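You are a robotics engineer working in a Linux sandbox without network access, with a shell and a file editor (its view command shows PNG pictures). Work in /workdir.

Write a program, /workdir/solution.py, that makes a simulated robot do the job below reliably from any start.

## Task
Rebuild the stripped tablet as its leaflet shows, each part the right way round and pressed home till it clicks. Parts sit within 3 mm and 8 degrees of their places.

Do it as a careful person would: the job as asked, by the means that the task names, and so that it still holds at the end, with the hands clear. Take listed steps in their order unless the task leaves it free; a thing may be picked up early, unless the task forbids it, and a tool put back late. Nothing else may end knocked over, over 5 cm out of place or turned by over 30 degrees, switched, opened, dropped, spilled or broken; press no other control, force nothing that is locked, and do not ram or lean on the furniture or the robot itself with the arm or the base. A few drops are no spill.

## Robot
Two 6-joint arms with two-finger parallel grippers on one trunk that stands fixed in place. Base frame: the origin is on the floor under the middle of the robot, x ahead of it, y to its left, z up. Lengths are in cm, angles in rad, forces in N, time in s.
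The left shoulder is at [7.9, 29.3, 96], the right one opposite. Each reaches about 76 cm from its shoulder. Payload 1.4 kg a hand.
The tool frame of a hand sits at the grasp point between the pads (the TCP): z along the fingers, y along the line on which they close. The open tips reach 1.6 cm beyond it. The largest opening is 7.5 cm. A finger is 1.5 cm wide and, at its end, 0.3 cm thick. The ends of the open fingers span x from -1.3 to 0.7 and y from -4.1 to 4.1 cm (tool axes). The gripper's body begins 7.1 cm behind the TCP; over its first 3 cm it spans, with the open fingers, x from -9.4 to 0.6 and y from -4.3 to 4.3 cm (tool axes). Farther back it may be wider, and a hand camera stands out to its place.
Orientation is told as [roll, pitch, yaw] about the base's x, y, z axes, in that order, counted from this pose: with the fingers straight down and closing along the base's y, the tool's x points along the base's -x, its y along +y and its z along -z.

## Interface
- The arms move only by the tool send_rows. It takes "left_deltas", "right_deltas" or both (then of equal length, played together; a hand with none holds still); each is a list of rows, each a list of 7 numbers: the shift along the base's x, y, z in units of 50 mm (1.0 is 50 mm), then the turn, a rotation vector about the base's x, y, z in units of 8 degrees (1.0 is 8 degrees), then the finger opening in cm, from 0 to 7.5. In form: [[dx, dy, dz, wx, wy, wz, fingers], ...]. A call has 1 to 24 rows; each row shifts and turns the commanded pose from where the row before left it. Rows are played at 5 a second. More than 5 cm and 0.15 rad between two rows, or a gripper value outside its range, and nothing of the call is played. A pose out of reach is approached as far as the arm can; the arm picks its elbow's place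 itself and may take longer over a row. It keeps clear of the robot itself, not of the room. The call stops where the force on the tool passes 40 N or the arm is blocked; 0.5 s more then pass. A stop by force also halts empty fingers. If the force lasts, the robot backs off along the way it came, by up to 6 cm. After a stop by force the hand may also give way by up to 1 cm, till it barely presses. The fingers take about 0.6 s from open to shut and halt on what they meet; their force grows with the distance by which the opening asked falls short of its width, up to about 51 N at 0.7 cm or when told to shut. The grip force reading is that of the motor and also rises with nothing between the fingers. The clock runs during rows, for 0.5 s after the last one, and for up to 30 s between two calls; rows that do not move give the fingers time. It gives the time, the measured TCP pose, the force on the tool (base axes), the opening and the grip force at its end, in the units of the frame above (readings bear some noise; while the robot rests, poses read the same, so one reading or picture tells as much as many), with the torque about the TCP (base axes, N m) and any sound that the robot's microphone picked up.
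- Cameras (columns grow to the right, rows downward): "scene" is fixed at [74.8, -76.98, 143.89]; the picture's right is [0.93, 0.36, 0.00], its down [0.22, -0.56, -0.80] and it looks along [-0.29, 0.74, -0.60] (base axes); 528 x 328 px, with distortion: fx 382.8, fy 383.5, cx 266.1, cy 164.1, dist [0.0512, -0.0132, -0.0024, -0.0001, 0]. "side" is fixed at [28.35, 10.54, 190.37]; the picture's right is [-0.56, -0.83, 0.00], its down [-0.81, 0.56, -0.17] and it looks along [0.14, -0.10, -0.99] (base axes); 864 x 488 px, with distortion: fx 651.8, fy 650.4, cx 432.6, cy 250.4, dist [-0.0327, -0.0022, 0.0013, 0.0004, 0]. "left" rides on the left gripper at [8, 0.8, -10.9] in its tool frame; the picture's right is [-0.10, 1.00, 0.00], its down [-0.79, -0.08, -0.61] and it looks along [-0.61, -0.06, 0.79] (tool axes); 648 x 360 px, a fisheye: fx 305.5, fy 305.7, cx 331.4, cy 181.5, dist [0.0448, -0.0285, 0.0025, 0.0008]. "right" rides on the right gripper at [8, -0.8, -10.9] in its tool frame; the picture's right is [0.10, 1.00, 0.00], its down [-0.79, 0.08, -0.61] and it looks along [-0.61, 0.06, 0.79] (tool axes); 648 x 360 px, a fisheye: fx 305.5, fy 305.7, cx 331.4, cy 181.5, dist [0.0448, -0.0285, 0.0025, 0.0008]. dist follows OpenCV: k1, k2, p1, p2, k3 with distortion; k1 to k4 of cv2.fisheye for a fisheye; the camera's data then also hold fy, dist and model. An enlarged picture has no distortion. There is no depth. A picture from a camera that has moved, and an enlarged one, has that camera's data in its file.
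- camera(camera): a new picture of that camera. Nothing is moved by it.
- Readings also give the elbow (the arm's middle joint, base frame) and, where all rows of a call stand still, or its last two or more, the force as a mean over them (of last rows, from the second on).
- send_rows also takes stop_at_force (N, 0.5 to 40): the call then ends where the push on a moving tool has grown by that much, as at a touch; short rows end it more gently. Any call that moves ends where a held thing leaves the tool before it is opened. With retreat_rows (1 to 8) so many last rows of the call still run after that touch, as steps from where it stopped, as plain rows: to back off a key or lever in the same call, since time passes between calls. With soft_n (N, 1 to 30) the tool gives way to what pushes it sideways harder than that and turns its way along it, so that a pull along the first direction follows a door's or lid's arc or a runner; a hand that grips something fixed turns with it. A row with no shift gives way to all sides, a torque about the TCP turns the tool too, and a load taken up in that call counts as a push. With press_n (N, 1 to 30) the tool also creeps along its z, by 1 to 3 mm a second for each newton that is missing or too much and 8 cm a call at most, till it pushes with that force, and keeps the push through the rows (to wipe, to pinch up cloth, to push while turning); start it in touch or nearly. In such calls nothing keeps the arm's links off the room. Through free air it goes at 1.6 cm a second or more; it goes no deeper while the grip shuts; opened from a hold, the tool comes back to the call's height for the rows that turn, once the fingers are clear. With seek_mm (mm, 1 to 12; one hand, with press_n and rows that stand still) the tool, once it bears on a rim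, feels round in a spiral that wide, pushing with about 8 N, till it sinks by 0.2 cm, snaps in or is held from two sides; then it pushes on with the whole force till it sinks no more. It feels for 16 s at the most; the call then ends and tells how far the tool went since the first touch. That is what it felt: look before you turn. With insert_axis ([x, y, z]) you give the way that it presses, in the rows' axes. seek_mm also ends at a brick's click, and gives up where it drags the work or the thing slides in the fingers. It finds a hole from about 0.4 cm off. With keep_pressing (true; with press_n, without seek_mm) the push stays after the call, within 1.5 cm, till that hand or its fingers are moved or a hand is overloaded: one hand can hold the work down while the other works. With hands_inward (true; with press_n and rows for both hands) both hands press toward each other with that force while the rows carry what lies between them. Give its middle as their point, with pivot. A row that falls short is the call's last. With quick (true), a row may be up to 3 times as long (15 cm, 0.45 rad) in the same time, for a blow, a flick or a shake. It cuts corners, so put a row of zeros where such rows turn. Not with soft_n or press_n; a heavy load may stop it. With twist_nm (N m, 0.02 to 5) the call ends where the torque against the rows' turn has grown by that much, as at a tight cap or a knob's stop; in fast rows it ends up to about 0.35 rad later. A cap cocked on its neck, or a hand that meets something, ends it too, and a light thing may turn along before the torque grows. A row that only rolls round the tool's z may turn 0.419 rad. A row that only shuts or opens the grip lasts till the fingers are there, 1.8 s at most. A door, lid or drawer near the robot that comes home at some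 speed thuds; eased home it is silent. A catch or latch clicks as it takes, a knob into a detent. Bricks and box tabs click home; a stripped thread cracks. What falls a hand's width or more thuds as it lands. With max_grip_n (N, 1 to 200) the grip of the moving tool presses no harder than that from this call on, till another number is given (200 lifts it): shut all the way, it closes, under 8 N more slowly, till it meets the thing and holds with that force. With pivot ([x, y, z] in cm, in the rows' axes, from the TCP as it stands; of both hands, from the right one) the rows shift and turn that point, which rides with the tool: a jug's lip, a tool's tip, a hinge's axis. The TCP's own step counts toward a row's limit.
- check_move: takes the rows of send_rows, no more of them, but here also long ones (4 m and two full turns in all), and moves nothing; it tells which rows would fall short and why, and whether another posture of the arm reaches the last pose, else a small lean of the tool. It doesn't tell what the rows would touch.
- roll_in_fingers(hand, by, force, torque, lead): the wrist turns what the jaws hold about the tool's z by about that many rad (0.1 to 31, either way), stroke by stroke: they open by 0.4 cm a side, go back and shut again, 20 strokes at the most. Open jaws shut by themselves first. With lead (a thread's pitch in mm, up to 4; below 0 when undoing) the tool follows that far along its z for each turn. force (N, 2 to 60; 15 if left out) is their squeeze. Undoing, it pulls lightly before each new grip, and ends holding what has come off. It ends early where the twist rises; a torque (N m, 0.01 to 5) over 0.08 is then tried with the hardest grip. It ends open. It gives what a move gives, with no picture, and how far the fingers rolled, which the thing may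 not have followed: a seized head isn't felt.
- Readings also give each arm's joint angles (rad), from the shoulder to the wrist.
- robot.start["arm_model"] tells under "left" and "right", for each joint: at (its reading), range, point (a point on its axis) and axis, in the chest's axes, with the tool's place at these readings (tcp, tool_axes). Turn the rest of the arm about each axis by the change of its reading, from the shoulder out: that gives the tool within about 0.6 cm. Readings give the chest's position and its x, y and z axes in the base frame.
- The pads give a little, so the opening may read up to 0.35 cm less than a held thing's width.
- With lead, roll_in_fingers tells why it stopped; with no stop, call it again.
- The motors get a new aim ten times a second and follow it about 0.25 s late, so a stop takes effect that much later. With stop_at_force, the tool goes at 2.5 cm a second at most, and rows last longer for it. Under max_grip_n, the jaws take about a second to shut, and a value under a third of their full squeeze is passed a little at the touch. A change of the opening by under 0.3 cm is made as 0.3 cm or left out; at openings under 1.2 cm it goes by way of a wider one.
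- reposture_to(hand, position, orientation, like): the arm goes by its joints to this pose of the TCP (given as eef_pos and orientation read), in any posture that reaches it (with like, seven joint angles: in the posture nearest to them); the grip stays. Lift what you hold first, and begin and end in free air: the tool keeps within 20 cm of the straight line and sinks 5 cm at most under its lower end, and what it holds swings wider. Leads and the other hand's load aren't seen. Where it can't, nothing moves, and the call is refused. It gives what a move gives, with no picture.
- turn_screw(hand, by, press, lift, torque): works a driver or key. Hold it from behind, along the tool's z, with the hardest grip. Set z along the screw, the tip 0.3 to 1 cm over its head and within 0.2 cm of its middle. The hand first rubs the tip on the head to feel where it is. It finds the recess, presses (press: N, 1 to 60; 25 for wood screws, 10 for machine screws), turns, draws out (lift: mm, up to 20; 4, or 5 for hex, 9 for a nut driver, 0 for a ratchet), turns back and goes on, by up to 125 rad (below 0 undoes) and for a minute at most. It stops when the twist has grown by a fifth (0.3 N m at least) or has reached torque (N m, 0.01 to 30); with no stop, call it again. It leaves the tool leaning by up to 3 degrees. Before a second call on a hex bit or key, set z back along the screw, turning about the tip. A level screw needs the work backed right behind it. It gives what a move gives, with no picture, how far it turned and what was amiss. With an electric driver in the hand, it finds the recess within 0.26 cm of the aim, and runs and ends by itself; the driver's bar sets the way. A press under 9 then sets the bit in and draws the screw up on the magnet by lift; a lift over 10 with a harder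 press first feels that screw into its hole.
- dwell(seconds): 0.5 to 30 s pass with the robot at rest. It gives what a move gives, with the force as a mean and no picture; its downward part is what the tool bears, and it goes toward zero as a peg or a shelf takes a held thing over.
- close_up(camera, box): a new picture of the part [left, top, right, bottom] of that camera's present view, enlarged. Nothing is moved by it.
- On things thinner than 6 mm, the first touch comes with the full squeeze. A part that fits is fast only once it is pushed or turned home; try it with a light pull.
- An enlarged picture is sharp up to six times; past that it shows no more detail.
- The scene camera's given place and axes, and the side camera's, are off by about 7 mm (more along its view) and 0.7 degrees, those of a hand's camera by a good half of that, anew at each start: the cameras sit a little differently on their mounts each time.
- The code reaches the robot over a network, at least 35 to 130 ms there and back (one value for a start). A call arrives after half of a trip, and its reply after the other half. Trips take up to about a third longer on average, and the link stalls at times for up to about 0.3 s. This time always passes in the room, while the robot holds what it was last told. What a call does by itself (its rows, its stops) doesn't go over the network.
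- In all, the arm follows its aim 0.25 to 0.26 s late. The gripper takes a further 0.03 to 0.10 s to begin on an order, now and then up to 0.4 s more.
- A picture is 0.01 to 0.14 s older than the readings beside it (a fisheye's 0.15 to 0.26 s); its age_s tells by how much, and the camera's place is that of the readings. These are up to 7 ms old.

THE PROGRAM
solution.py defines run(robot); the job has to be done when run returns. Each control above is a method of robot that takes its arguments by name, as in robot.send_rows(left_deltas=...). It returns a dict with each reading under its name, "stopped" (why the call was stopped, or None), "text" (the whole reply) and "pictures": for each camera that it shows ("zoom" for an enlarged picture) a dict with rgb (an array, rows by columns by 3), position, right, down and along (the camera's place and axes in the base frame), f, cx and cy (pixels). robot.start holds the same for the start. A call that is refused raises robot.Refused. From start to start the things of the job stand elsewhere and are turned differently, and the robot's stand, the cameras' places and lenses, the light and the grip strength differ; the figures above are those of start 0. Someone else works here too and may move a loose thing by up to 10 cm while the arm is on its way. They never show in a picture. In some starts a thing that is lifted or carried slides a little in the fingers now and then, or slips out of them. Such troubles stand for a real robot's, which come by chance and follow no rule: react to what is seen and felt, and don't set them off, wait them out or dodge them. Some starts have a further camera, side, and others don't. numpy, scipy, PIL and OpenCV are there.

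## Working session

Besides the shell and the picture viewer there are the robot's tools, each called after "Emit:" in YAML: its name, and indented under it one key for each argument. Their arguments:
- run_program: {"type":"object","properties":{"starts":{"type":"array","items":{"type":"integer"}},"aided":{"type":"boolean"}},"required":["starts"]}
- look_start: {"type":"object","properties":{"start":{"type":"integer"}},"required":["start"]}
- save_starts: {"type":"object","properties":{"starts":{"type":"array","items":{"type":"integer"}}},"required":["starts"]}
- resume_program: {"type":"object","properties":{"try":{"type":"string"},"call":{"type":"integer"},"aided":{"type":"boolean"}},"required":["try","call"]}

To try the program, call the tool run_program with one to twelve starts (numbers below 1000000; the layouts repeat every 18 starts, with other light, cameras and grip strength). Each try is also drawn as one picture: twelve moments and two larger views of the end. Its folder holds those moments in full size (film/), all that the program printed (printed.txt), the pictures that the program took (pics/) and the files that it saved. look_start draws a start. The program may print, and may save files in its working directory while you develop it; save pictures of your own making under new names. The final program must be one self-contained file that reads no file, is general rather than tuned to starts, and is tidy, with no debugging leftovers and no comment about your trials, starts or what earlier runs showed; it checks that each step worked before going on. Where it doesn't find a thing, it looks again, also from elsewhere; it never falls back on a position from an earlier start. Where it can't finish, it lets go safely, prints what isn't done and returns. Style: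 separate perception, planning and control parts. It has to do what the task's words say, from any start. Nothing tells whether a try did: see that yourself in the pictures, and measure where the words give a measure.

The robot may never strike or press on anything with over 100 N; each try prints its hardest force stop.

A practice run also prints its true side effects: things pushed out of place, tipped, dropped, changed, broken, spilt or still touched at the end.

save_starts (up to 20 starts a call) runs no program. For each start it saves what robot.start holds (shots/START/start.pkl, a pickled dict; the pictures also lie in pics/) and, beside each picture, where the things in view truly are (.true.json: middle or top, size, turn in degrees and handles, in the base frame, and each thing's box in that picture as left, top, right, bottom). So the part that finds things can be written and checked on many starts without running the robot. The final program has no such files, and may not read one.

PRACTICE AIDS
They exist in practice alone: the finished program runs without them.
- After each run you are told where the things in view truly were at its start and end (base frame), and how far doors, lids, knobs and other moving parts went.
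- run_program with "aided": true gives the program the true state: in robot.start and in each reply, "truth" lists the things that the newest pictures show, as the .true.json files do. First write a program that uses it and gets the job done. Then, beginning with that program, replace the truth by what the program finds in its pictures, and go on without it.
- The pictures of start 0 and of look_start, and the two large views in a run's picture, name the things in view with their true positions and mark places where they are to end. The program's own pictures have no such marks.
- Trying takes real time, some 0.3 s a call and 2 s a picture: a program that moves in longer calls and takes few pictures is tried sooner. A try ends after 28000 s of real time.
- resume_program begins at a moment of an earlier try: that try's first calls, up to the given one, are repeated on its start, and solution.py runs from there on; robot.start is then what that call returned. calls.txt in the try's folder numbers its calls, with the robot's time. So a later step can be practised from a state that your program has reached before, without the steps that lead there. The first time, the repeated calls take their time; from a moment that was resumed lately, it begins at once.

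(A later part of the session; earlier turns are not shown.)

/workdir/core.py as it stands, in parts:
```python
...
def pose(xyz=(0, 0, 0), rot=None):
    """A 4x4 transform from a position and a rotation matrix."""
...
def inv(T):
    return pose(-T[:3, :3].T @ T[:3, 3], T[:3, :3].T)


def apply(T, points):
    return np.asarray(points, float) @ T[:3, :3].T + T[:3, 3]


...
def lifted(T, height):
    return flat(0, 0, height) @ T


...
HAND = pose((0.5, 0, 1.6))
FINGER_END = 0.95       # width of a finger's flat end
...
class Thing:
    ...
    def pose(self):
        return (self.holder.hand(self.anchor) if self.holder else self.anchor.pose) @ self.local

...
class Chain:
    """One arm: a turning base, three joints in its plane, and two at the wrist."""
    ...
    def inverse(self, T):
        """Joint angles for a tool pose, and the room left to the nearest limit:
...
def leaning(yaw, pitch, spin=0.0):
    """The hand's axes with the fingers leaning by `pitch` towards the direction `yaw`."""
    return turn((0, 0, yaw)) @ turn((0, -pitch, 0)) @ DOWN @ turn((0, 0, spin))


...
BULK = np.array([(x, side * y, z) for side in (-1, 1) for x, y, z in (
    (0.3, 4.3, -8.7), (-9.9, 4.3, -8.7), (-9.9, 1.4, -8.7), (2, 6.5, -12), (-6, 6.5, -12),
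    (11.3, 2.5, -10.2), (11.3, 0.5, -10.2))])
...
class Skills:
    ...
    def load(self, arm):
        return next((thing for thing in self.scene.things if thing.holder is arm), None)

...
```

Emit:
run_program:
  starts: [40,47,53,54,39,42]
  aided: true

```text
start 40: the program ran to its end; ended at 935 s after 679 calls; force stops 1, the hardest at 40 N; side effects: none; picture: runs/030_start40/film.png
truly, at the start (base frame, cm): tablet main board middle [45.9, -16.8, 75.6], turned -90.0 degrees; tablet socket board middle [45.9, -26.6, 75.7], turned -90.0 degrees; large shield can middle [39.4, -13.4, 75.5], turned -90.0 degrees; small shield can middle [39.4, -18.6, 75.5], turned -90.0 degrees; copper heat sink middle [39.4, -25.3, 75.5], turned -90.0 degrees; tablet ribbon middle [56.3, -31.2, 75.6], turned -90.0 degrees; rear camera middle [40.2, 46.2, 75.8], turned -86.0 degrees; selfie camera middle [40.5, 42.0, 75.7], turned -86.0 degrees; modem middle [39.5, -32.2, 75.6], turned -90.0 degrees; headphone socket middle [40.9, 37.6, 75.7], turned -86.0 degrees; vibration motor middle [46.0, -32.5, 75.6], turned -90.0 degrees; antenna middle [41.2, 32.4, 75.7], turned -86.0 degrees; antenna middle [46.8, 34.4, 75.7], turned -86.0 degrees; tablet speaker middle [46.1, 44.8, 75.8], turned -86.0 degrees; tablet speaker middle [46.5, 39.8, 75.8], turned -86.0 degrees; tablet battery middle [70.9, 15.0, 74.5], turned -169.0 degrees
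truly, at the end (base frame, cm): tablet main board middle [49.0, 10.2, 74.7], turned -90.0 degrees; tablet socket board middle [37.0, 10.2, 74.8], turned -90.0 degrees; large shield can middle [49.6, 11.6, 75.0], turned -90.0 degrees; small shield can middle [49.6, 8.4, 75.0], turned -88.0 degrees; copper heat sink middle [49.6, 10.2, 75.3], turned -90.0 degrees; tablet ribbon middle [43.1, 8.1, 74.9], turned 68.0 degrees; rear camera middle [40.2, 46.2, 75.8], turned -86.0 degrees; selfie camera middle [40.5, 42.0, 75.7], turned -86.0 degrees; modem middle [39.5, -32.2, 75.6], turned -90.0 degrees; headphone socket middle [40.9, 37.6, 75.7], turned -86.0 degrees; vibration motor middle [46.0, -32.5, 75.6], turned -90.0 degrees; antenna middle [41.2, 32.4, 75.7], turned -86.0 degrees; antenna middle [46.8, 34.4, 75.7], turned -86.0 degrees; tablet speaker middle [46.1, 44.8, 75.8], turned -86.0 degrees; tablet speaker middle [46.5, 39.8, 75.8], turned -86.0 degrees; tablet battery middle [70.9, 15.0, 74.5], turned -169.0 degrees
Not done (the ribbon is out of reach): ribbon, modem, selfie camera, rear camera, motor, headphone socket, antenna, antenna, speaker, speaker, battery, battery, cover.
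calls 679 pics 197 clock 935 real 935 cpu 174

start 47: the program ran to its end; ended at 1858 s after 1393 calls; force stops 0; side effects: none; picture: runs/030_start47/film.png
truly, at the start (base frame, cm): tablet main board middle [56.6, -19.5, 75.6], turned -96.0 degrees; tablet socket board middle [55.5, -29.3, 75.7], turned -96.0 degrees; large shield can middle [50.5, -15.4, 75.5], turned -96.0 degrees; small shield can middle [50.0, -20.6, 75.5], turned -96.0 degrees; copper heat sink middle [49.2, -27.2, 75.5], turned -96.0 degrees; tablet ribbon middle [65.3, -35.0, 75.6], turned -96.0 degrees; rear camera middle [46.3, 37.4, 75.8], turned -84.0 degrees; selfie camera middle [46.8, 33.2, 75.7], turned -84.0 degrees; modem middle [48.5, -34.1, 75.6], turned -96.0 degrees; headphone socket middle [47.2, 28.9, 75.7], turned -84.0 degrees; vibration motor middle [54.9, -35.1, 75.6], turned -96.0 degrees; antenna middle [47.7, 23.7, 75.7], turned -84.0 degrees; antenna middle [53.3, 25.8, 75.7], turned -84.0 degrees; tablet speaker middle [52.3, 36.1, 75.8], turned -84.0 degrees; tablet speaker middle [52.8, 31.2, 75.8], turned -84.0 degrees; tablet battery middle [73.2, -12.5, 74.8], turned -14.0 degrees
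truly, at the end (base frame, cm): tablet main board middle [54.5, 2.0, 74.7], turned -93.0 degrees; tablet socket board middle [42.5, 2.6, 74.8], turned -93.0 degrees; large shield can middle [55.1, 3.4, 75.0], turned -93.0 degrees; small shield can middle [55.0, 0.2, 75.0], turned -93.0 degrees; copper heat sink middle [55.1, 2.0, 75.3], turned -93.0 degrees; tablet ribbon middle [47.9, 2.3, 75.0], turned -93.0 degrees; rear camera middle [55.1, 11.2, 74.9], turned -93.0 degrees; selfie camera middle [55.6, 8.4, 74.8], turned -93.0 degrees; modem middle [50.9, 11.6, 74.8], turned -93.0 degrees; headphone socket middle [48.7, -8.3, 74.9], turned -93.0 degrees; vibration motor middle [47.7, -6.1, 74.8], turned -93.0 degrees; antenna middle [55.3, -5.4, 74.8], turned -94.0 degrees; antenna middle [52.2, -7.5, 74.8], turned -93.0 degrees; tablet speaker middle [43.6, -6.7, 74.9], turned -93.0 degrees; tablet speaker middle [44.5, 11.7, 74.9], turned -92.0 degrees; tablet battery middle [79.3, -6.1, 74.5], turned -12.0 degrees
Not done (the battery is out of reach): battery, cover.
calls 1393 pics 429 clock 1858 real 1718 cpu 255

start 53: the program ran to its end; ended at 1801 s after 1511 calls; force stops 0; side effects: none; picture: runs/030_start53/film.png
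truly, at the start (base frame, cm): tablet main board middle [47.5, -29.6, 75.6], turned -89.0 degrees; tablet socket board middle [47.7, -39.3, 75.7], turned -89.0 degrees; large shield can middle [41.0, -26.1, 75.5], turned -89.0 degrees; small shield can middle [41.1, -31.3, 75.5], turned -89.0 degrees; copper heat sink middle [41.2, -38.0, 75.5], turned -89.0 degrees; tablet ribbon middle [58.1, -43.8, 75.6], turned -89.0 degrees; rear camera middle [37.5, 35.6, 75.8], turned -90.0 degrees; selfie camera middle [37.5, 31.3, 75.7], turned -90.0 degrees; modem middle [41.3, -44.9, 75.6], turned -89.0 degrees; headphone socket middle [37.6, 27.0, 75.7], turned -90.0 degrees; vibration motor middle [47.8, -45.1, 75.6], turned -89.0 degrees; antenna middle [37.6, 21.8, 75.7], turned -90.0 degrees; antenna middle [43.3, 23.4, 75.7], turned -90.0 degrees; tablet speaker middle [43.3, 33.8, 75.8], turned -90.0 degrees; tablet speaker middle [43.3, 28.8, 75.8], turned -90.0 degrees; tablet battery middle [47.3, -23.0, 75.4], turned 93.0 degrees
truly, at the end (base frame, cm): tablet main board middle [57.9, -1.8, 74.7], turned -90.0 degrees; tablet socket board middle [45.9, -1.8, 74.8], turned -90.0 degrees; large shield can middle [58.5, -0.4, 75.0], turned -93.0 degrees; small shield can middle [58.5, -3.6, 75.0], turned -90.0 degrees; copper heat sink middle [58.5, -1.8, 75.3], turned -90.0 degrees; tablet ribbon middle [51.3, -1.8, 75.0], turned -90.0 degrees; rear camera middle [58.1, 7.4, 74.9], turned -90.0 degrees; selfie camera middle [58.7, 4.6, 74.8], turned -90.0 degrees; modem middle [53.9, 7.6, 74.8], turned -90.0 degrees; headphone socket middle [52.7, -12.4, 74.9], turned -89.0 degrees; vibration motor middle [51.5, -10.2, 74.8], turned -90.0 degrees; antenna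 middle [56.1, -11.4, 74.8], turned -90.0 degrees; antenna middle [59.1, -9.2, 74.8], turned -90.0 degrees; tablet speaker middle [47.5, -11.0, 74.9], turned -90.0 degrees; tablet speaker middle [47.5, 7.4, 74.9], turned -90.0 degrees; tablet battery middle [51.3, -5.8, 74.9], turned -90.0 degrees
Done: every part has clicked home.
calls 1511 pics 448 clock 1801 real 1566 cpu 127

start 54: the program ran to its end; ended at 1998 s after 1718 calls; force stops 0; side effects: none; picture: runs/030_start54/film.png
truly, at the start (base frame, cm): tablet main board middle [55.5, -11.2, 75.6], turned -104.0 degrees; tablet socket board middle [53.0, -20.7, 75.7], turned -104.0 degrees; large shield can middle [50.0, -6.2, 75.5], turned -104.0 degrees; small shield can middle [48.7, -11.3, 75.5], turned -104.0 degrees; copper heat sink middle [47.1, -17.8, 75.5], turned -104.0 degrees; tablet ribbon middle [61.9, -27.9, 75.6], turned -106.0 degrees; rear camera middle [42.3, 49.1, 75.8], turned -80.0 degrees; selfie camera middle [43.1, 45.0, 75.7], turned -80.0 degrees; modem middle [45.4, -24.4, 75.6], turned -104.0 degrees; headphone socket middle [43.8, 40.7, 75.7], turned -80.0 degrees; vibration motor middle [51.6, -26.3, 75.6], turned -104.0 degrees; antenna middle [44.8, 35.6, 75.7], turned -80.0 degrees; antenna middle [50.2, 38.1, 75.7], turned -80.0 degrees; tablet speaker middle [48.3, 48.3, 75.8], turned -80.0 degrees; tablet speaker middle [49.2, 43.4, 75.8], turned -80.0 degrees; tablet battery middle [63.9, -22.6, 75.7], turned 30.0 degrees
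truly, at the end (base frame, cm): tablet main board middle [59.1, 15.1, 74.7], turned -67.0 degrees; tablet socket board middle [48.0, 10.6, 74.8], turned -68.0 degrees; large shield can middle [59.1, 16.7, 75.0], turned -68.0 degrees; small shield can middle [60.3, 13.7, 75.0], turned -68.0 degrees; copper heat sink middle [59.6, 15.4, 75.3], turned -67.0 degrees; tablet ribbon middle [53.0, 12.7, 75.0], turned -67.0 degrees; rear camera middle [55.8, 23.7, 74.9], turned -68.0 degrees; selfie camera middle [57.4, 21.4, 74.8], turned -68.0 degrees; modem middle [51.8, 22.3, 74.8], turned -68.0 degrees; headphone socket middle [58.3, 3.4, 74.9], turned -68.0 degrees; vibration motor middle [56.3, 5.0, 74.8], turned -69.0 degrees; antenna middle [63.0, 8.8, 74.8], turned -68.0 degrees; antenna middle [61.1, 5.6, 74.8], turned -68.0 degrees; tablet speaker middle [52.9, 2.7, 74.9], turned -68.0 degrees; tablet speaker middle [46.0, 19.7, 74.9], turned -70.0 degrees; tablet battery middle [54.5, 8.9, 74.9], turned -68.0 degrees
Done: every part has clicked home.
calls 1718 pics 535 clock 1998 real 1833 cpu 155

start 39: the program ran to its end; ended at 2200 s after 1735 calls; force stops 0; side effects: none; picture: runs/030_start39/film.png
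truly, at the start (base frame, cm): tablet main board middle [41.5, -26.3, 75.6], turned -87.0 degrees; tablet socket board middle [42.1, -36.1, 75.7], turned -87.0 degrees; large shield can middle [34.8, -23.3, 75.5], turned -87.0 degrees; small shield can middle [35.1, -28.5, 75.5], turned -87.0 degrees; copper heat sink middle [35.5, -35.2, 75.5], turned -87.0 degrees; tablet ribbon middle [52.7, -40.2, 75.6], turned -87.0 degrees; rear camera middle [36.6, 33.0, 75.8], turned -91.0 degrees; selfie camera middle [36.5, 28.7, 75.7], turned -91.0 degrees; modem middle [36.0, -42.1, 75.6], turned -87.0 degrees; headphone socket middle [36.4, 24.4, 75.7], turned -91.0 degrees; vibration motor middle [42.5, -42.0, 75.6], turned -87.0 degrees; antenna middle [36.3, 19.2, 75.7], turned -91.0 degrees; antenna middle [42.1, 20.6, 75.7], turned -91.0 degrees; tablet speaker middle [42.3, 31.0, 75.8], turned -91.0 degrees; tablet speaker middle [42.2, 26.0, 75.8], turned -91.0 degrees; tablet battery middle [41.1, -1.8, 75.0], turned 21.0 degrees
truly, at the end (base frame, cm): tablet main board middle [51.2, -1.8, 74.7], turned -90.0 degrees; tablet socket board middle [39.2, -1.9, 74.9], turned -92.0 degrees; large shield can middle [51.7, -0.4, 75.0], turned -89.0 degrees; small shield can middle [51.8, -3.6, 75.0], turned -90.0 degrees; copper heat sink middle [51.8, -1.8, 75.3], turned -90.0 degrees; tablet ribbon middle [44.6, -1.9, 75.0], turned -90.0 degrees; rear camera middle [51.3, 7.4, 74.9], turned -90.0 degrees; selfie camera middle [51.9, 4.6, 74.8], turned -91.0 degrees; modem middle [47.1, 7.5, 74.8], turned -90.0 degrees; headphone socket middle [46.1, -12.5, 74.9], turned -90.0 degrees; vibration motor middle [44.8, -10.3, 74.8], turned -90.0 degrees; antenna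 middle [49.4, -11.4, 74.8], turned -89.0 degrees; antenna middle [52.4, -9.2, 74.8], turned -90.0 degrees; tablet speaker middle [40.8, -11.1, 74.9], turned -89.0 degrees; tablet speaker middle [40.7, 7.3, 74.9], turned -89.0 degrees; tablet battery middle [44.5, 2.1, 74.9], turned -89.0 degrees
Not done (the cover does not show): cover.
calls 1735 pics 508 clock 2200 real 1933 cpu 173

start 42: the program ran to its end; ended at 1491 s after 1286 calls; force stops 0; side effects: none; picture: runs/030_start42/film.png
truly, at the start (base frame, cm): tablet main board middle [43.2, -22.1, 75.6], turned -94.0 degrees; tablet socket board middle [42.5, -31.8, 75.7], turned -94.0 degrees; large shield can middle [37.0, -18.2, 75.5], turned -94.0 degrees; small shield can middle [36.6, -23.4, 75.5], turned -94.0 degrees; copper heat sink middle [36.2, -30.0, 75.5], turned -94.0 degrees; tablet ribbon middle [52.5, -37.2, 75.6], turned -94.0 degrees; rear camera middle [33.5, 35.3, 75.8], turned -86.0 degrees; selfie camera middle [33.8, 31.1, 75.7], turned -86.0 degrees; modem middle [35.7, -36.9, 75.6], turned -94.0 degrees; headphone socket middle [34.1, 26.7, 75.7], turned -86.0 degrees; vibration motor middle [42.1, -37.7, 75.6], turned -94.0 degrees; antenna middle [34.5, 21.5, 75.7], turned -86.0 degrees; antenna middle [40.1, 23.5, 75.7], turned -86.0 degrees; tablet speaker middle [39.4, 33.9, 75.8], turned -86.0 degrees; tablet speaker middle [39.7, 28.9, 75.8], turned -86.0 degrees; tablet battery middle [45.5, 9.2, 75.1], turned -43.0 degrees
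truly, at the end (base frame, cm): tablet main board middle [51.7, 3.2, 74.7], turned -90.0 degrees; tablet socket board middle [39.7, 3.3, 74.8], turned -90.0 degrees; large shield can middle [52.3, 4.6, 75.0], turned -90.0 degrees; small shield can middle [52.3, 1.4, 75.0], turned -90.0 degrees; copper heat sink middle [52.3, 3.2, 75.3], turned -90.0 degrees; tablet ribbon middle [45.1, 3.2, 75.0], turned -90.0 degrees; rear camera middle [51.9, 12.4, 74.9], turned -90.0 degrees; selfie camera middle [52.5, 9.6, 74.8], turned -90.0 degrees; modem middle [47.7, 12.6, 74.8], turned -90.0 degrees; headphone socket middle [46.5, -7.4, 74.9], turned -96.0 degrees; vibration motor middle [45.3, -5.2, 74.8], turned -90.0 degrees; antenna middle [49.9, -6.4, 74.8], turned -90.0 degrees; antenna middle [52.9, -4.2, 74.8], turned -91.0 degrees; tablet speaker middle [41.3, -5.9, 74.9], turned -90.0 degrees; tablet speaker middle [41.3, 12.5, 74.9], turned -90.0 degrees; tablet battery middle [45.1, 7.2, 74.9], turned -90.0 degrees
Done: every part has clicked home.
calls 1286 pics 392 clock 1491 real 1333 cpu 112
```

```bash
cd /workdir && python sm.py 030 && cat lg.py
```

```text
030_start39 surv@6 74s; clea@56 63s L2 [battery can't be taken as pl]; clea@95 87s [shell or a tray has moved]; mainboar@158 66s f24; sockboar@216 109s L2 f30 [J,slid*2]; largcan@306 131s L2 f24 [J]; smalcan@422 68s f12; heatsink@480 264s L9 P2 f18 [arm was blocked ,heat sink has moved*3,J*6,out of reach*2,shell or a tray has moved*2]; ribb@690 38s; mode@724 95s l3 f18 [shell or a tray has moved]; selfcame@809 64s; rearcame@867 65s l3; moto@929 61s L2 [shell or a tray has moved]; headsock@982 108s L4 [shell or a tray has moved*2]; ante@1074 135s L4 [J*2,shell or a tray has moved*2]; ante@1188 40s; spea@1226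 71s L2 f18 [shell or a tray has moved]; spea@1285 65s l3 f30; batt@1341 85s f18; batt@1409 239s L4 f18 [battery can't be taken as pl*2,fingers missed battery,J]; cove@1576 239s L14 [cover has moved,shell or a tray has moved,cover does not show*12]
030_start40 surv@6 79s; clea@59 20s [shell or a tray has moved]; mainboar@75 83s f30 [slid]; sockboar@152 66s f12; largcan@205 80s f18; smalcan@272 116s l4 f18 [J*3]; heatsink@391 111s L2 f24 [slid]; ribb@478 348s [THUD,held thing left tool,ribbon is not in fingers,force on tool passed its lim,J*7,shell or a tray has moved*3,ribbon is out of reach*2]
030_start42 surv@6 79s; clea@59 54s [shell or a tray has moved]; mainboar@106 97s f18 [J]; sockboar@194 67s f12; largcan@255 76s f18; smalcan@323 65s f12; heatsink@377 125s L2 f18 [slid,J*3]; ribb@490 42s; mode@526 98s L2 f24; selfcame@604 58s; rearcame@659 62s; moto@718 39s; headsock@754 69s; ante@817 35s; ante@848 111s l4; spea@962 53s f18; spea@1009 57s f24; batt@1060 59s f18; batt@1116 103s f12; cove@1199 123s L2 f24 [cover is not where it was]
030_start47 surv@6 74s; clea@56 91s L2 [held thing left tool,battery is not in fingers]; clea@126 55s [J,shell or a tray has moved*2]; mainboar@164 155s L2 l5 f24 [hand has met something]; sockboar@300 62s; largcan@351 114s L2 f18; smalcan@448 82s; heatsink@515 152s L3 f18 [held thing left tool,heat sink is not in fingers]; ribb@634 53s; mode@678 125s L2 f24; selfcame@781 35s; rearcame@813 61s; moto@866 66s l3; headsock@927 245s [J,headphone socket is not wher]; ante@1047 83s [J]; ante@1109 77s l3; spea@1175 59s f18; spea@1225 126s L2 f24 [speaker is not where it was]; batt@1319 75s f18; batt@1379 30s [battery is not where it was,battery is out of reach*13]
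030_start53 surv@6 74s; clea@57 102s L2 [held thing left tool,battery is not in fingers,shell or a tray has moved]; mainboar@145 81s l3 f18; sockboar@218 59s f12; largcan@270 87s f18 [J*3]; smalcan@353 58s; heatsink@403 62s f24 [arm was blocked ]; ribb@453 57s; mode@505 73s f24 [slid]; selfcame@563 57s l3; rearcame@615 42s; moto@654 59s; headsock@707 82s L2; ante@777 110s L2 l4; ante@869 119s L2; spea@973 56s f18; spea@1019 65s f18; batt@1072 183s L3 f18 [held thing left tool,battery is not in fingers]; batt@1226 168s L4 f12 [fingers missed battery,J*2,held thing left tool,battery is not in fingers]; cove@1357 192s L3 f30 [held thing left tool,cover is not in fingers,shell or a tray has moved]
030_start54 surv@6 81s; clea@59 82s [slid,shell or a tray has moved]; mainboar@122 188s l4 f24; sockboar@306 165s L3 l6 f12 [slid]; largcan@454 71s f24; smalcan@521 59s f18; heatsink@577 137s L2 f24; ribb@686 118s L2; mode@789 160s L3 f30 [held thing left tool,modem is not in fingers]; selfcame@910 51s; rearcame@959 53s; moto@1009 75s; headsock@1072 52s; ante@1118 61s l3; ante@1176 118s L2; spea@1293 56s f24; spea@1343 58s f18; batt@1393 58s f18; batt@1443 159s L2 f18; cove@1559 184s L2 l4 f30 [shell or a tray has moved]
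"""lg.py RUN [from [to]] [-v]: compact log"""
import sys,re
a=[x for x in sys.argv[1:] if x[0]!='-']; v='-v' in sys.argv; s='-s' in sys.argv
lo=int(a[1]) if len(a)>1 else 0; hi=int(a[2]) if len(a)>2 else 10**9
run=0; last=None
for l in open(f'/workdir/runs/{a[0]}/log.txt'):
    m=re.match(r'\s*(\d+)\s+([\d.]+)\s+(.*)',l)
    if not m: print(l.rstrip()); continue
    n=int(m[1]); t=re.sub(r'\s+',' ',m[3]).replace('[ ','[').replace(' ]',']')
    if not lo<=n<=hi: continue
    if t[0]=='#':
        if v and 'hunt' not in t: print('    ',t)
        continue
    if t.startswith('servo') and not (v or s): run+=1; last=t.split('|e|')[1]; continue
    if t.startswith('HEARD') and 'snap' in t: continue
    if run: print('   servo x%d e%s'%(run,last)); run=0
    print(n,t[:170])
```

```bash
cd /workdir && python lg.py 030_start47 40 165 | cut -c1-200; python lg.py 030_start47 1319 1400 | cut -c1-200 | uniq | head -40
```

```text
50 mount right [-0.185 0.441 0.475]
53 found battery 0.96 [55.398 -1.198 74.705] yaw -170 tilt 2
56 found battery 0.82 [72.546 -13.099 74.522] yaw -14 tilt 4
56 CHECKPOINT 56 surveyed pics 34 real 105s cpu 29s
56 == clear battery [55.398 -1.198 74.705]
56 route left cost 2.9 + 0.0 pitch 28 at [-0. -3.359 0.24] w 5.6 open 6.1 7.5 [-20. 3.5 -0.35 0. 0. 0.] tilt 0.00
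   servo x4 e 1.1
73 closed w 5.53 tips at [0.004 -3.671 0.098]
79 STOPPED send_rows stopped in row 6 (left hand): the held thing left the tool; the commanded pose is now the measured one
81 SETBACK stopped in row 6 (left hand): the held thing left the tool; the commanded pose is now the measured one
83 SETBACK the battery is not in the fingers
89 found battery 0.85 [55.221 -1.127 74.649] yaw -171 tilt 2
89 route left cost 3.6 + 0.0 pitch 28 at [-0. -3.359 0.24] w 5.6 open 6.1 7.5 [-16. 3.5 -0.35 0. 0. 0.] tilt 0.00
   servo x3 e 0.4
102 closed w 5.53 tips at [-0.009 -3.212 0.208]
   servo x4 e 0.7
121 landed [-0.04 -0.189 0.043 -0.002 -0.001 0.003] gap 0.03 drop 0.00
126 lies [-0.038 -0.186 0. 0. 0. 0.003]
126 == clear battery [72.546 -13.099 74.522]
126 shell at [0. 0. 0. 0. 0. 0.]
126 slide shell left spot [0. -3. 0.02] shift [-9. -0.023 0.] pitch 20
   servo x2 e 0.6
139 went [-9.786 0.449 -0.229] hand turned [0.018 0.025 0.001] lag [0.027 0.037 0.061 0.122 0.009 -0.013]
140 went [-9.77 0.45 -0.235] hand turned [0.02 0.022 0.001] lag [0.025 0.042 0.051 0.099 0.003 -0.014]
141 went [-9.705 0.395 -0.202] hand turned [0.017 0.019 0.] lag [0.023 0.047 0.039 0.081 -0.003 -0.015]
146 JUMP [2.644 1.876 -1.126 -0.011 -0.013 -0.039] [1.06 1.063 0.331 0.011 0.011 0.035]
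146 SETBACK the shell or a tray has moved
146 shell at [0.232 -6.236 0. 0. 0. -0.042]
146 slide shell left spot [0. -3. 0.02] shift [-2.764 0.225 0.] pitch 10
   servo x2 e 0.1
157 went [-4.033 0.698 -0.273] hand turned [0.017 0.045 -0.001] lag [0.024 0.029 0.052 0.057 -0.032 0.023]
158 went [-3.926 0.657 -0.302] hand turned [0.016 0.04 0.] lag [0.021 0.029 0.038 0.03 -0.022 0.019]
159 went [-3.863 0.649 -0.274] hand turned [0.016 0.037 0.] lag [0.019 0.03 0.023 0.004 -0.014 0.015]
164 SETBACK the shell or a tray has moved
164 shell at [-0.445 -9.695 0. 0. 0. -0.047]
164 CHECKPOINT 164 == fit main board pics 61 real 219s cpu 38s
164 route right cost 3.0 + 3.5 pitch 28 at [3.759 -0. -0.12] w 4.0 open 4.5 6.0 final tilt 0.05
1319 DONE speaker [-0.009 0.005 0. 0. 0. -0.001] TRUE tablet speaker [43.5, -6.5, 74.9] yaw -93.0 tilt 0 z [74.6, 75.3]
1319 CHECKPOINT 1319 == fit battery pics 409 real 1599s cpu 218s
1319 route left cost 1.0 + 0.8 pitch 20 at [-0. -1.85 0.24] w 5.6 open 6.1 7.5 final tilt 0.00
   servo x5 e 0.3
1342 closed w 5.53 tips at [-0.007 -1.762 0.291]
   servo x5 e 1.1
1360 landed [-0.012 0.011 0.043 -0.01 -0.013 0.] gap -0.04 drop 0.00
1364 lies [-0.01 0.032 0. 0. 0. 0.]
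   servo x1 e 0.9
1374 pushed 12 lag 5.7 tip [-0.119 -0.304 0.592]
1375 pushed 18 lag 7.9 tip [-0.11 -0.277 0.488]
1379 DONE battery [0.008 0.023 0. 0. 0. 0.001] 
1379 CHECKPOINT 1379 == fit battery pics 426 real 1657s cpu 222s
1379 haul 9.5 against inf [-14.095 5.13 0.]
1379 slide battery right spot [-1.5 -2.9 0.64] shift [-14.095 5.13 0.] pitch 40
1385 SETBACK the battery is not where it was
1391 found battery 0.79 [78.697 -6.65 74.21] yaw -12 tilt 3
1391 haul 24.9 against inf [-15. 0. 0.]
1391 SETBACK the battery is out of reach
1391 haul 24.9 against inf [-15. 0. 0.]
1391 SETBACK the battery is out of reach
1391 haul 24.9 against inf [-15. 0. 0.]
1391 SETBACK the battery is out of reach
1391 haul 24.9 against inf [-15. 0. 0.]
1391 SETBACK the battery is out of reach
1391 haul 24.9 against inf [-15. 0. 0.]
1391 SETBACK the battery is out of reach
1391 haul 24.9 against inf [-15. 0. 0.]
1391 SETBACK the battery is out of reach
1391 haul 24.9 against inf [-15. 0. 0.]
1391 SETBACK the battery is out of reach
1391 haul 24.9 against inf [-15. 0. 0.]
1391 SETBACK the battery is out of reach
1391 haul 24.9 against inf [-15. 0. 0.]
1391 SETBACK the battery is out of reach
1391 haul 24.9 against inf [-15. 0. 0.]
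1391 SETBACK the battery is out of reach
1391 haul 24.9 against inf [-15. 0. 0.]
1391 SETBACK the battery is out of reach
1391 haul 24.9 against inf [-15. 0. 0.]
```

```bash
cd /workdir && cat show.py | head -40; ls runs/030_start47 runs/030_start47/film
```

```text
from vt import *
import sys
def loadtr(run,n):
    fh=open(f'{run}/tr/{n:04d}.pkl','rb'); d=pickle.load(fh); fits=[]
    while True:
        try: fits.append(pickle.load(fh))
        except EOFError: break
    T=d['told']; p=Picture(dict(rgb=cv2.imdecode(d['jpg'],1),f=d['f'][0],fy=d['f'][1],cx=d['c'][0],cy=d['c'][1],model=d['lens'],dist=d['dist'],position=T[:3,3],right=T[:3,0],down=T[:3,1],along=T[:3,2]))
    if d['mount'] is not None: hide_hand(p,d['mount'],d['width'])
    return p,d,fits
B=lambda g:[(MODELS[k],T) for k,T in g]
def draw(run,n,crop=None,up=1,plain=False):
    p,d,fits=loadtr(run,n); im=cv2.resize(p.rgb.astype(np.uint8),None,fx=up,fy=up,interpolation=cv2.INTER_CUBIC)
    for tag,g,c,s in ([] if plain else fits):
        e=find_edges(p,B(g),B(c),1,4) if g else None
        if e is None: continue
        uv=p.project(e.points); hit=((abs(e.places-(uv*e.normals).sum(1)[:,None])<1.5)&(e.strength>0)).any(1)
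        for (u,v),h in zip(((uv+.5)*up-.5).round().astype(int),hit): im[v:v+2-h,u:u+2-h]=((0,255,0) if tag=='sight' else (0,255,255)) if h else (255,0,255)
    if crop: im=im[crop[1]*up:crop[3]*up,crop[0]*up:crop[2]*up].copy()
    cv2.putText(im,f'#{n}',(3,14),0,.5,(255,255,0)); return im
if __name__=='__main__':
    run='runs/'+sys.argv[1]; mode=sys.argv[2]
    crop,up,cols,w={'f':(None,1,3,500),'F':(None,1,3,None),'c':((214,310,454,550),2,4,None),'m':((164,260,504,600),1,5,None)}[mode[0]]
    ims=[draw(run,int(n),crop,up,mode.endswith('p')) for n in sys.argv[3:]]
    mont(ims,min(cols,len(ims)),'v/a.png',w)
runs/030_start47:
arm.pkl
calls.txt
ck
core_used.txt
film
film.png
log.txt
pics
printed.txt
solution.py
tr

runs/030_start47/film:
00_0s.png
01_44s.png
02_107s.png
03_170s.png
04_270s.png
05_415s.png
06_635s.png
07_784s.png
08_972s.png
09_1198s.png
10_1568s.png
11_1858s.png
```

```bash
cd /workdir && cat > t41.py <<'EOF'
import pickle,core,numpy as np
from core import *
np.set_printoptions(precision=2,suppress=True)
s=pickle.load(open('shots/1/start.pkl','rb'))
c=Chain(s,'right')
for deg in (34,40,46,52,58,64,70):
    row=[]
    for spin in (0,30,60,75,90,100,110):
        R=leaning(0,np.radians(deg),np.radians(spin))
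        ends = np.array([(x, y, 0) for x in (0, -FINGER_END) for y in (-0.33, 0.33)])
        tip = np.average(ends, 0, np.exp(-ends @ R[2] / 0.05))
        best=0
        for r in np.arange(50,85,.25):
            H=pose(np.array([6+r,-30,74.85])-R@tip,R)
            if c.inverse(H@inv(HAND))[1]>=.55 and c.inverse(lifted(H,5)@inv(HAND))[1]>=.3: best=r
        row.append('%5.1f/%4.1f'%(best,apply(H,BULK)[:,2].min()-74.2))
    print(deg,*row)
print(np.hypot(79.3-6,-6.1+30))
EOF
python t41.py
```

```text
34  62.8/ 2.8  63.2/ 3.0  64.8/ 4.9  65.8/ 5.7  66.8/ 5.6  67.5/ 4.8  68.0/ 4.1
40  65.5/ 1.2  65.8/ 1.5  67.2/ 3.6  68.0/ 4.8  69.0/ 4.8  69.5/ 3.8  70.0/ 2.9
46  68.0/-0.4  68.2/-0.1  69.2/ 2.3  70.0/ 3.9  70.8/ 3.8  71.2/ 2.8  71.8/ 1.8
52  70.0/-2.0  70.2/-1.6  71.2/ 1.0  71.8/ 2.9  72.5/ 2.9  73.0/ 1.7  73.2/ 0.7
58  72.0/-3.5  72.2/-3.2  72.8/-0.3  73.2/ 1.5  73.8/ 1.8  74.0/ 0.6  74.5/-0.5
64  73.5/-5.0  73.8/-4.7  74.0/-1.6  74.2/ 0.1  74.8/ 0.4  75.0/-0.5  75.2/-1.6
70  74.8/-6.5  74.8/-6.1  75.0/-2.9  75.0/-1.3  75.2/-1.0  75.5/-1.8  75.5/-2.8
77.09798959765423
```

View /workdir/runs/030_start47/film/11_1858s.png

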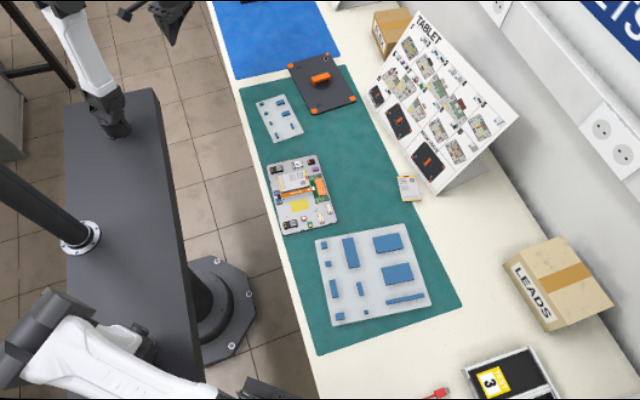

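```bash
cd /workdir && python lg.py 030_start39 1560 1640 | cut -c1-220 | head -50; python lg.py 030_start39 440 700 | grep -v "servo\|pushed\|closed" | cut -c1-150
```

```text
   servo x2 e 0.6
1571 pushed 12 lag 7.1 tip [-0.177 -0.132 0.298]
1572 pushed 18 lag 9.9 tip [-0.224 -0.171 0.188]
1576 DONE battery [0.017 0.01 0. 0. 0. 0.005] 
1576 CHECKPOINT 1576 == fit cover pics 473 real 1733s cpu 158s
1576 route left cost 0.8 + 0.1 pitch 20 at [-0. -1.295 1.9] w 2.4 open 2.9 4.359999999999999 final tilt 0.00
1580 SETBACK the cover has moved
1580 route left cost 0.4 + 0.1 pitch 20 at [-0. -0.25 1.9] w 2.4 open 2.9 4.359999999999999 final tilt 0.00
   servo x6 e 0.4
1601 closed w 2.35 tips at [-0.002 -0.356 1.92]
1612 SETBACK the shell or a tray has moved
1612 route left cost 0.0 + 0.1 pitch 19 at [-0.001 -0.356 1.92] w 2.5 open 3.0 None final tilt 0.00
1621 SETBACK the cover does not show
1621 route left cost 0.0 + 0.1 pitch 19 at [-0.001 -0.357 1.921] w 2.5 open 3.0 None final tilt 0.00
1630 SETBACK the cover does not show
1630 route left cost 0.0 + 0.1 pitch 19 at [-0.002 -0.357 1.921] w 2.5 open 3.0 None final tilt 0.00
1639 SETBACK the cover does not show
1639 route left cost 0.0 + 0.1 pitch 19 at [-0.002 -0.355 1.921] w 2.5 open 3.0 None final tilt 0.00
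459 landed [0.035 -0.048 0.042 0.005 0. -0.002] gap 0.04 drop 0.08
464 lies [0.015 0.007 0. 0. 0. -0.001]
480 DONE small can [0.002 -0.002 0. 0. 0. -0.006] TRUE small shield can [51.8, -3.6, 75.0] yaw -89.0 tilt 0 z [74.8, 75.1]
480 CHECKPOINT 480 == fit heat sink pics 153 real 579s cpu 57s
480 route right cost 0.9 + 0.1 pitch 20 at [-0. -0.25 -0.12] w 5.6 open 6.1 7.5 final tilt 0.00
521 landed [-0.097 0.049 0.165 0.04 0.006 -0.002] gap 0.10 drop 0.00
526 lies [-0.117 0.28 0. 0. 0. 0.001]
541 STOPPED send_rows stopped in row 5 (right hand): the arm was blocked (hand on something outside); the commanded pose is now the measured one
543 SETBACK stopped in row 5 (right hand): the arm was blocked (hand on something outside); the commanded pose is now the measured one
543 route right cost 1.3 + 0.1 pitch 20 at [-0. -0.25 -0.12] w 5.6 open 6.1 7.5 final tilt 0.00
546 SETBACK the heat sink has moved
546 righting right cost 0.9 tilt 44 -> 29 hand tilt 39 -> 24 w 5.6 at [57.577 -13.802 74.501]
551 SETBACK the heat sink has moved
551 route left cost 2.0 + 0.1 pitch 28 at [-1.059 0. -0.12] w 2.2 open 2.7 4.2 final tilt 0.00
561 SETBACK the heat sink has moved
561 route left cost 1.0 + 0.6 pitch 20 at [-0. -0.25 -0.12] w 5.6 open 6.1 7.5 final tilt 0.00
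588 JUMP [1.534 0.998 1.153 -0.034 0.041 0.001] [0.288 0.285 0.243 0.009 0.009 0.01]
588 SETBACK out of reach
588 route left cost 0.0 + 0.0 pitch 14 at [0.089 -0.235 -0.05] w 5.7 open 6.2 None [0. -1.2 0.02 0. 0. -0.785] tilt 0.00
591 JUMP [-3.237 0.351 -0.588 -0.003 -0.042 -0.001] [0.27 0.273 0.165 0.006 0.006 0.01]
591 SETBACK the shell or a tray has moved
591 route left cost 0.0 + 0.7 pitch 14 at [0.089 -0.235 -0.05] w 5.7 open 6.2 None final tilt 0.00
596 JUMP [0.228 0.367 -0.774 0.016 -0.019 -0.005] [0.174 0.175 0.116 0.005 0.005 0.007]
604 JUMP [0.475 0.31 0.397 -0.007 0.008 0.002] [0.088 0.088 0.087 0.004 0.005 0.004]
607 JUMP [0.372 0.259 0.156 -0.006 0.008 0.] [0.091 0.091 0.09 0.005 0.005 0.005]
607 SETBACK out of reach
607 route left cost 0.0 + 0.0 pitch 14 at [0.025 -0.31 -0.057] w 5.7 open 6.2 None [0. -1.2 0.02 0. 0. -0.785] tilt 0.00
612 JUMP [-1.091 0.259 0.259 -0.002 0.001 -0.002] [0.262 0.271 0.182 0.007 0.007 0.01]
619 landed [-0.003 -0.018 0.214 0.008 -0.008 0.] gap 0.18 drop 0.09
622 landed [0.002 -0.107 0.14 0.004 -0.008 0.001] gap 0.11 drop 0.09
626 lies [0.065 -0.134 0. 0. 0. 0.006]
626 route right cost 0.7 + 0.2 pitch 20 at [1.15 -0. -0.12] w 2.2 open 2.7 4.2 final tilt 0.00
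632 SETBACK the shell or a tray has moved
632 route right cost 1.5 + 0.5 pitch 28 at [0.159 -0. -0.12] w 2.2 open 2.7 4.2 final tilt 0.00
669 landed [0.04 -0.016 0.053 -0.012 0.003 -0.005] gap 0.03 drop 0.00
674 lies [0.016 0.005 0. 0. 0. -0.005]
690 DONE heat sink [-0.027 -0.023 0. 0. 0. -0.004] TRUE copper heat sink [51.8, -1.8, 75.3] yaw -89.0 tilt 0 z [75.1, 75.4]
690 CHECKPOINT 690 == fit ribbon pics 212 real 838s cpu 80s
690 route right cost 0.0 + 0.1 pitch 10 at [-0. -0.4 0.] w 1.4 open 1.9 3.4 final tilt 0.00
```

View /workdir/runs/030_start39/film.png

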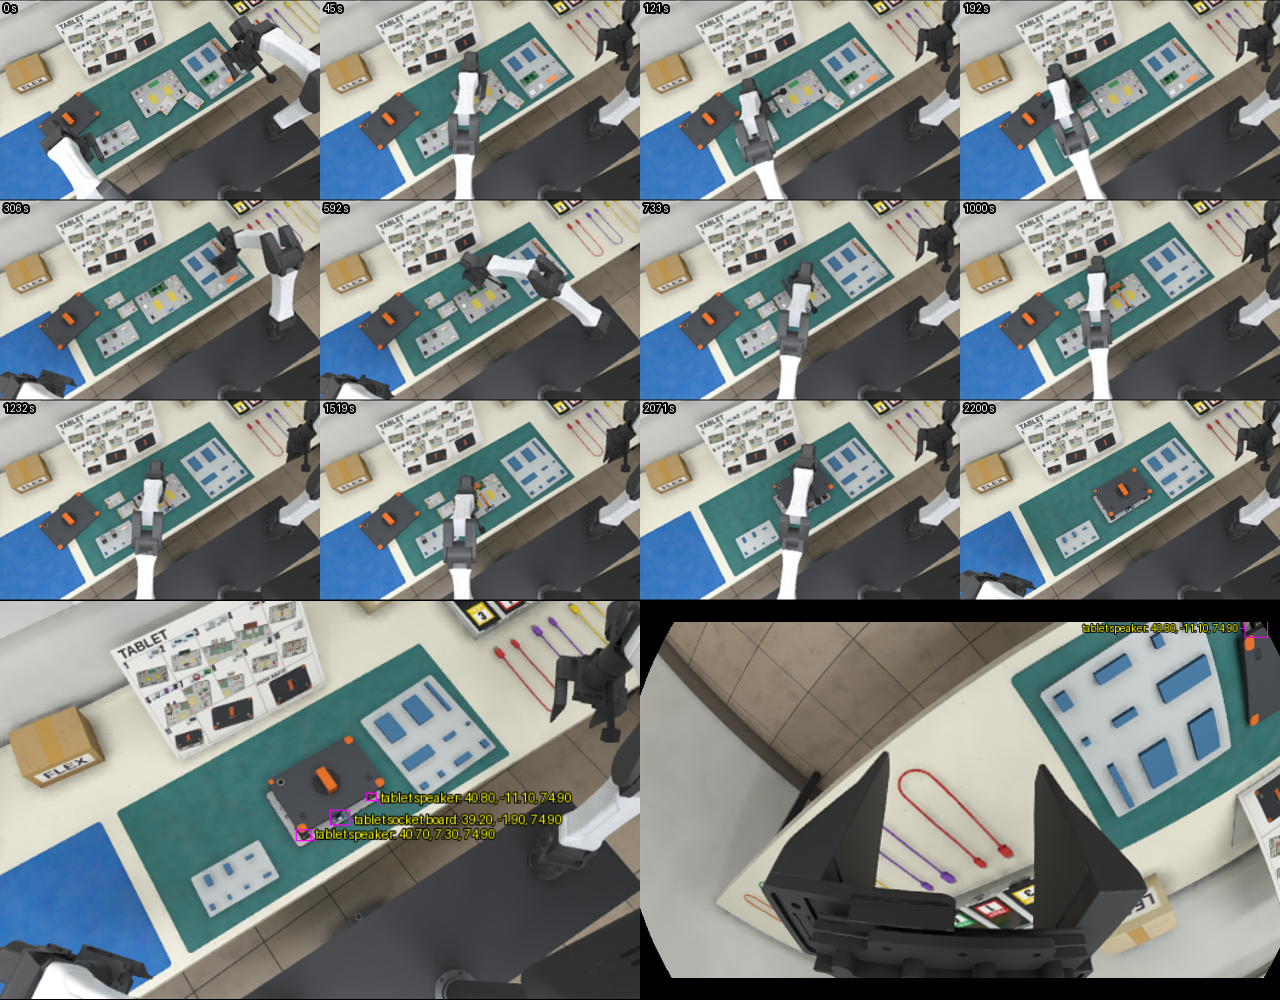

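```bash
cd /workdir && python lg.py 030_start39 578 608 -v | cut -c1-150; python lg.py 030_start39 505 546 -v | cut -c1-150
```

```text
     #160 sight 0.89 1024
     #160 measure heat sink 0.79 285
     #160 measure heat sink 0.78 273
579 servo [-0.01 -0.221 -0.003 -0.016 -0.] z -0.21 |e| 1.3
     #161 sight 0.82 725
     #161 measure heat sink 0.91 310
     #161 measure heat sink 0.91 321
583 closed w 5.51 tips at [0.086 -0.242 -0.052]
     #162 sight 0.94 1095
588 JUMP [1.534 0.998 1.153 -0.034 0.041 0.001] [0.288 0.285 0.243 0.009 0.009 0.01]
     #162 measure heat sink 0.81 278
588 SETBACK out of reach
588 route left cost 0.0 + 0.0 pitch 14 at [0.089 -0.235 -0.05] w 5.7 open 6.2 None [0. -1.2 0.02 0. 0. -0.785] tilt 0.00
     #163 sight 0.94 1975
591 JUMP [-3.237 0.351 -0.588 -0.003 -0.042 -0.001] [0.27 0.273 0.165 0.006 0.006 0.01]
591 SETBACK the shell or a tray has moved
591 route left cost 0.0 + 0.7 pitch 14 at [0.089 -0.235 -0.05] w 5.7 open 6.2 None final tilt 0.00
     #164 sight 0.93 1505
     #164 measure heat sink 0.69 239
     #165 sight 0.97 986
596 JUMP [0.228 0.367 -0.774 0.016 -0.019 -0.005] [0.174 0.175 0.116 0.005 0.005 0.007]
     #165 measure heat sink 0.82 285
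596 servo [0.536 -0.554 -0.008 -0.015 -0.006] z -0.37 |e| 10.4
     #166 sight 0.91 1200
     #166 measure heat sink 0.80 276
601 servo [0.722 -0.742 -0.013 -0.023 -0.006] z 0.48 |e| 14.0
     #167 sight 0.92 1226
604 JUMP [0.475 0.31 0.397 -0.007 0.008 0.002] [0.088 0.088 0.087 0.004 0.005 0.004]
     #167 measure heat sink 0.82 284
604 servo [0.413 -0.422 -0.005 -0.006 -0.008] z 0.29 |e| 8.0
     #168 sight 0.95 1689
607 JUMP [0.372 0.259 0.156 -0.006 0.008 0.] [0.091 0.091 0.09 0.005 0.005 0.005]
     #168 measure heat sink 0.81 281
607 SETBACK out of reach
607 route left cost 0.0 + 0.0 pitch 14 at [0.025 -0.31 -0.057] w 5.7 open 6.2 None [0. -1.2 0.02 0. 0. -0.785] tilt 0.00
     #142 sight 0.92 981
     #142 measure heat sink 0.84 320
505 servo [0.392 0.287 0.009 -0.056 0.001] z -0.45 |e| 6.6
     #143 sight 0.86 1268
     #143 measure heat sink 0.76 295
510 servo [0.171 0.266 0.008 -0.052 0.006] z 0.14 |e| 4.4
     #144 sight 0.89 1004
     #144 measure heat sink 0.82 314
512 servo [0.088 -0.025 -0.006 0.035 0.002] z -0.37 |e| 1.4
     #145 sight 0.89 1432
     #145 measure heat sink 0.76 292
515 servo [-0.04 -0.009 -0.008 -0.004 -0.001] z 0.44 |e| 0.6
     #146 sight 0.88 1328
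     #146 measure heat sink 0.78 300
518 servo [-0.046 -0.066 -0.004 -0.003 0.004] z 0.23 |e| 1.1
     #147 sight 0.89 1006
     #147 measure heat sink 0.82 314
521 landed [-0.097 0.049 0.165 0.04 0.006 -0.002] gap 0.10 drop 0.00
     #148 sight 0.92 1082
     #148 measure heat sink 0.76 325
526 lies [-0.117 0.28 0. 0. 0. 0.001]
     #149 sight 0.85 1678
532 servo [0.395 0.047 0.007 -0.012 0.002] z 0.13 |e| 1.3
     #150 sight 0.83 1642
534 servo [0.112 0.063 0.001 -0.004 0.002] z 0.18 |e| 0.4
538 pushed 12 lag 7.8 tip [0.189 -0.177 -0.066]
539 pushed 18 lag 11.0 tip [0.213 -0.163 -0.069]
540 pushed 24 lag 14.1 tip [0.2 -0.156 -0.049]
541 STOPPED send_rows stopped in row 5 (right hand): the arm was blocked (hand on something outside); the commanded pose is now the measured one
543 SETBACK stopped in row 5 (right hand): the arm was blocked (hand on something outside); the commanded pose is now the measured one
543 route right cost 1.3 + 0.1 pitch 20 at [-0. -0.25 -0.12] w 5.6 open 6.1 7.5 final tilt 0.00
     #151 sight 0.78 1105
     #151 measure heat sink 0.60 211
     #151 measure heat sink 0.39 135
     #151 measure heat sink 0.71 95
     #151 measure heat sink 0.72 91
546 SETBACK the heat sink has moved
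546 righting right cost 0.9 tilt 44 -> 29 hand tilt 39 -> 24 w 5.6 at [57.577 -13.802 74.501]
```

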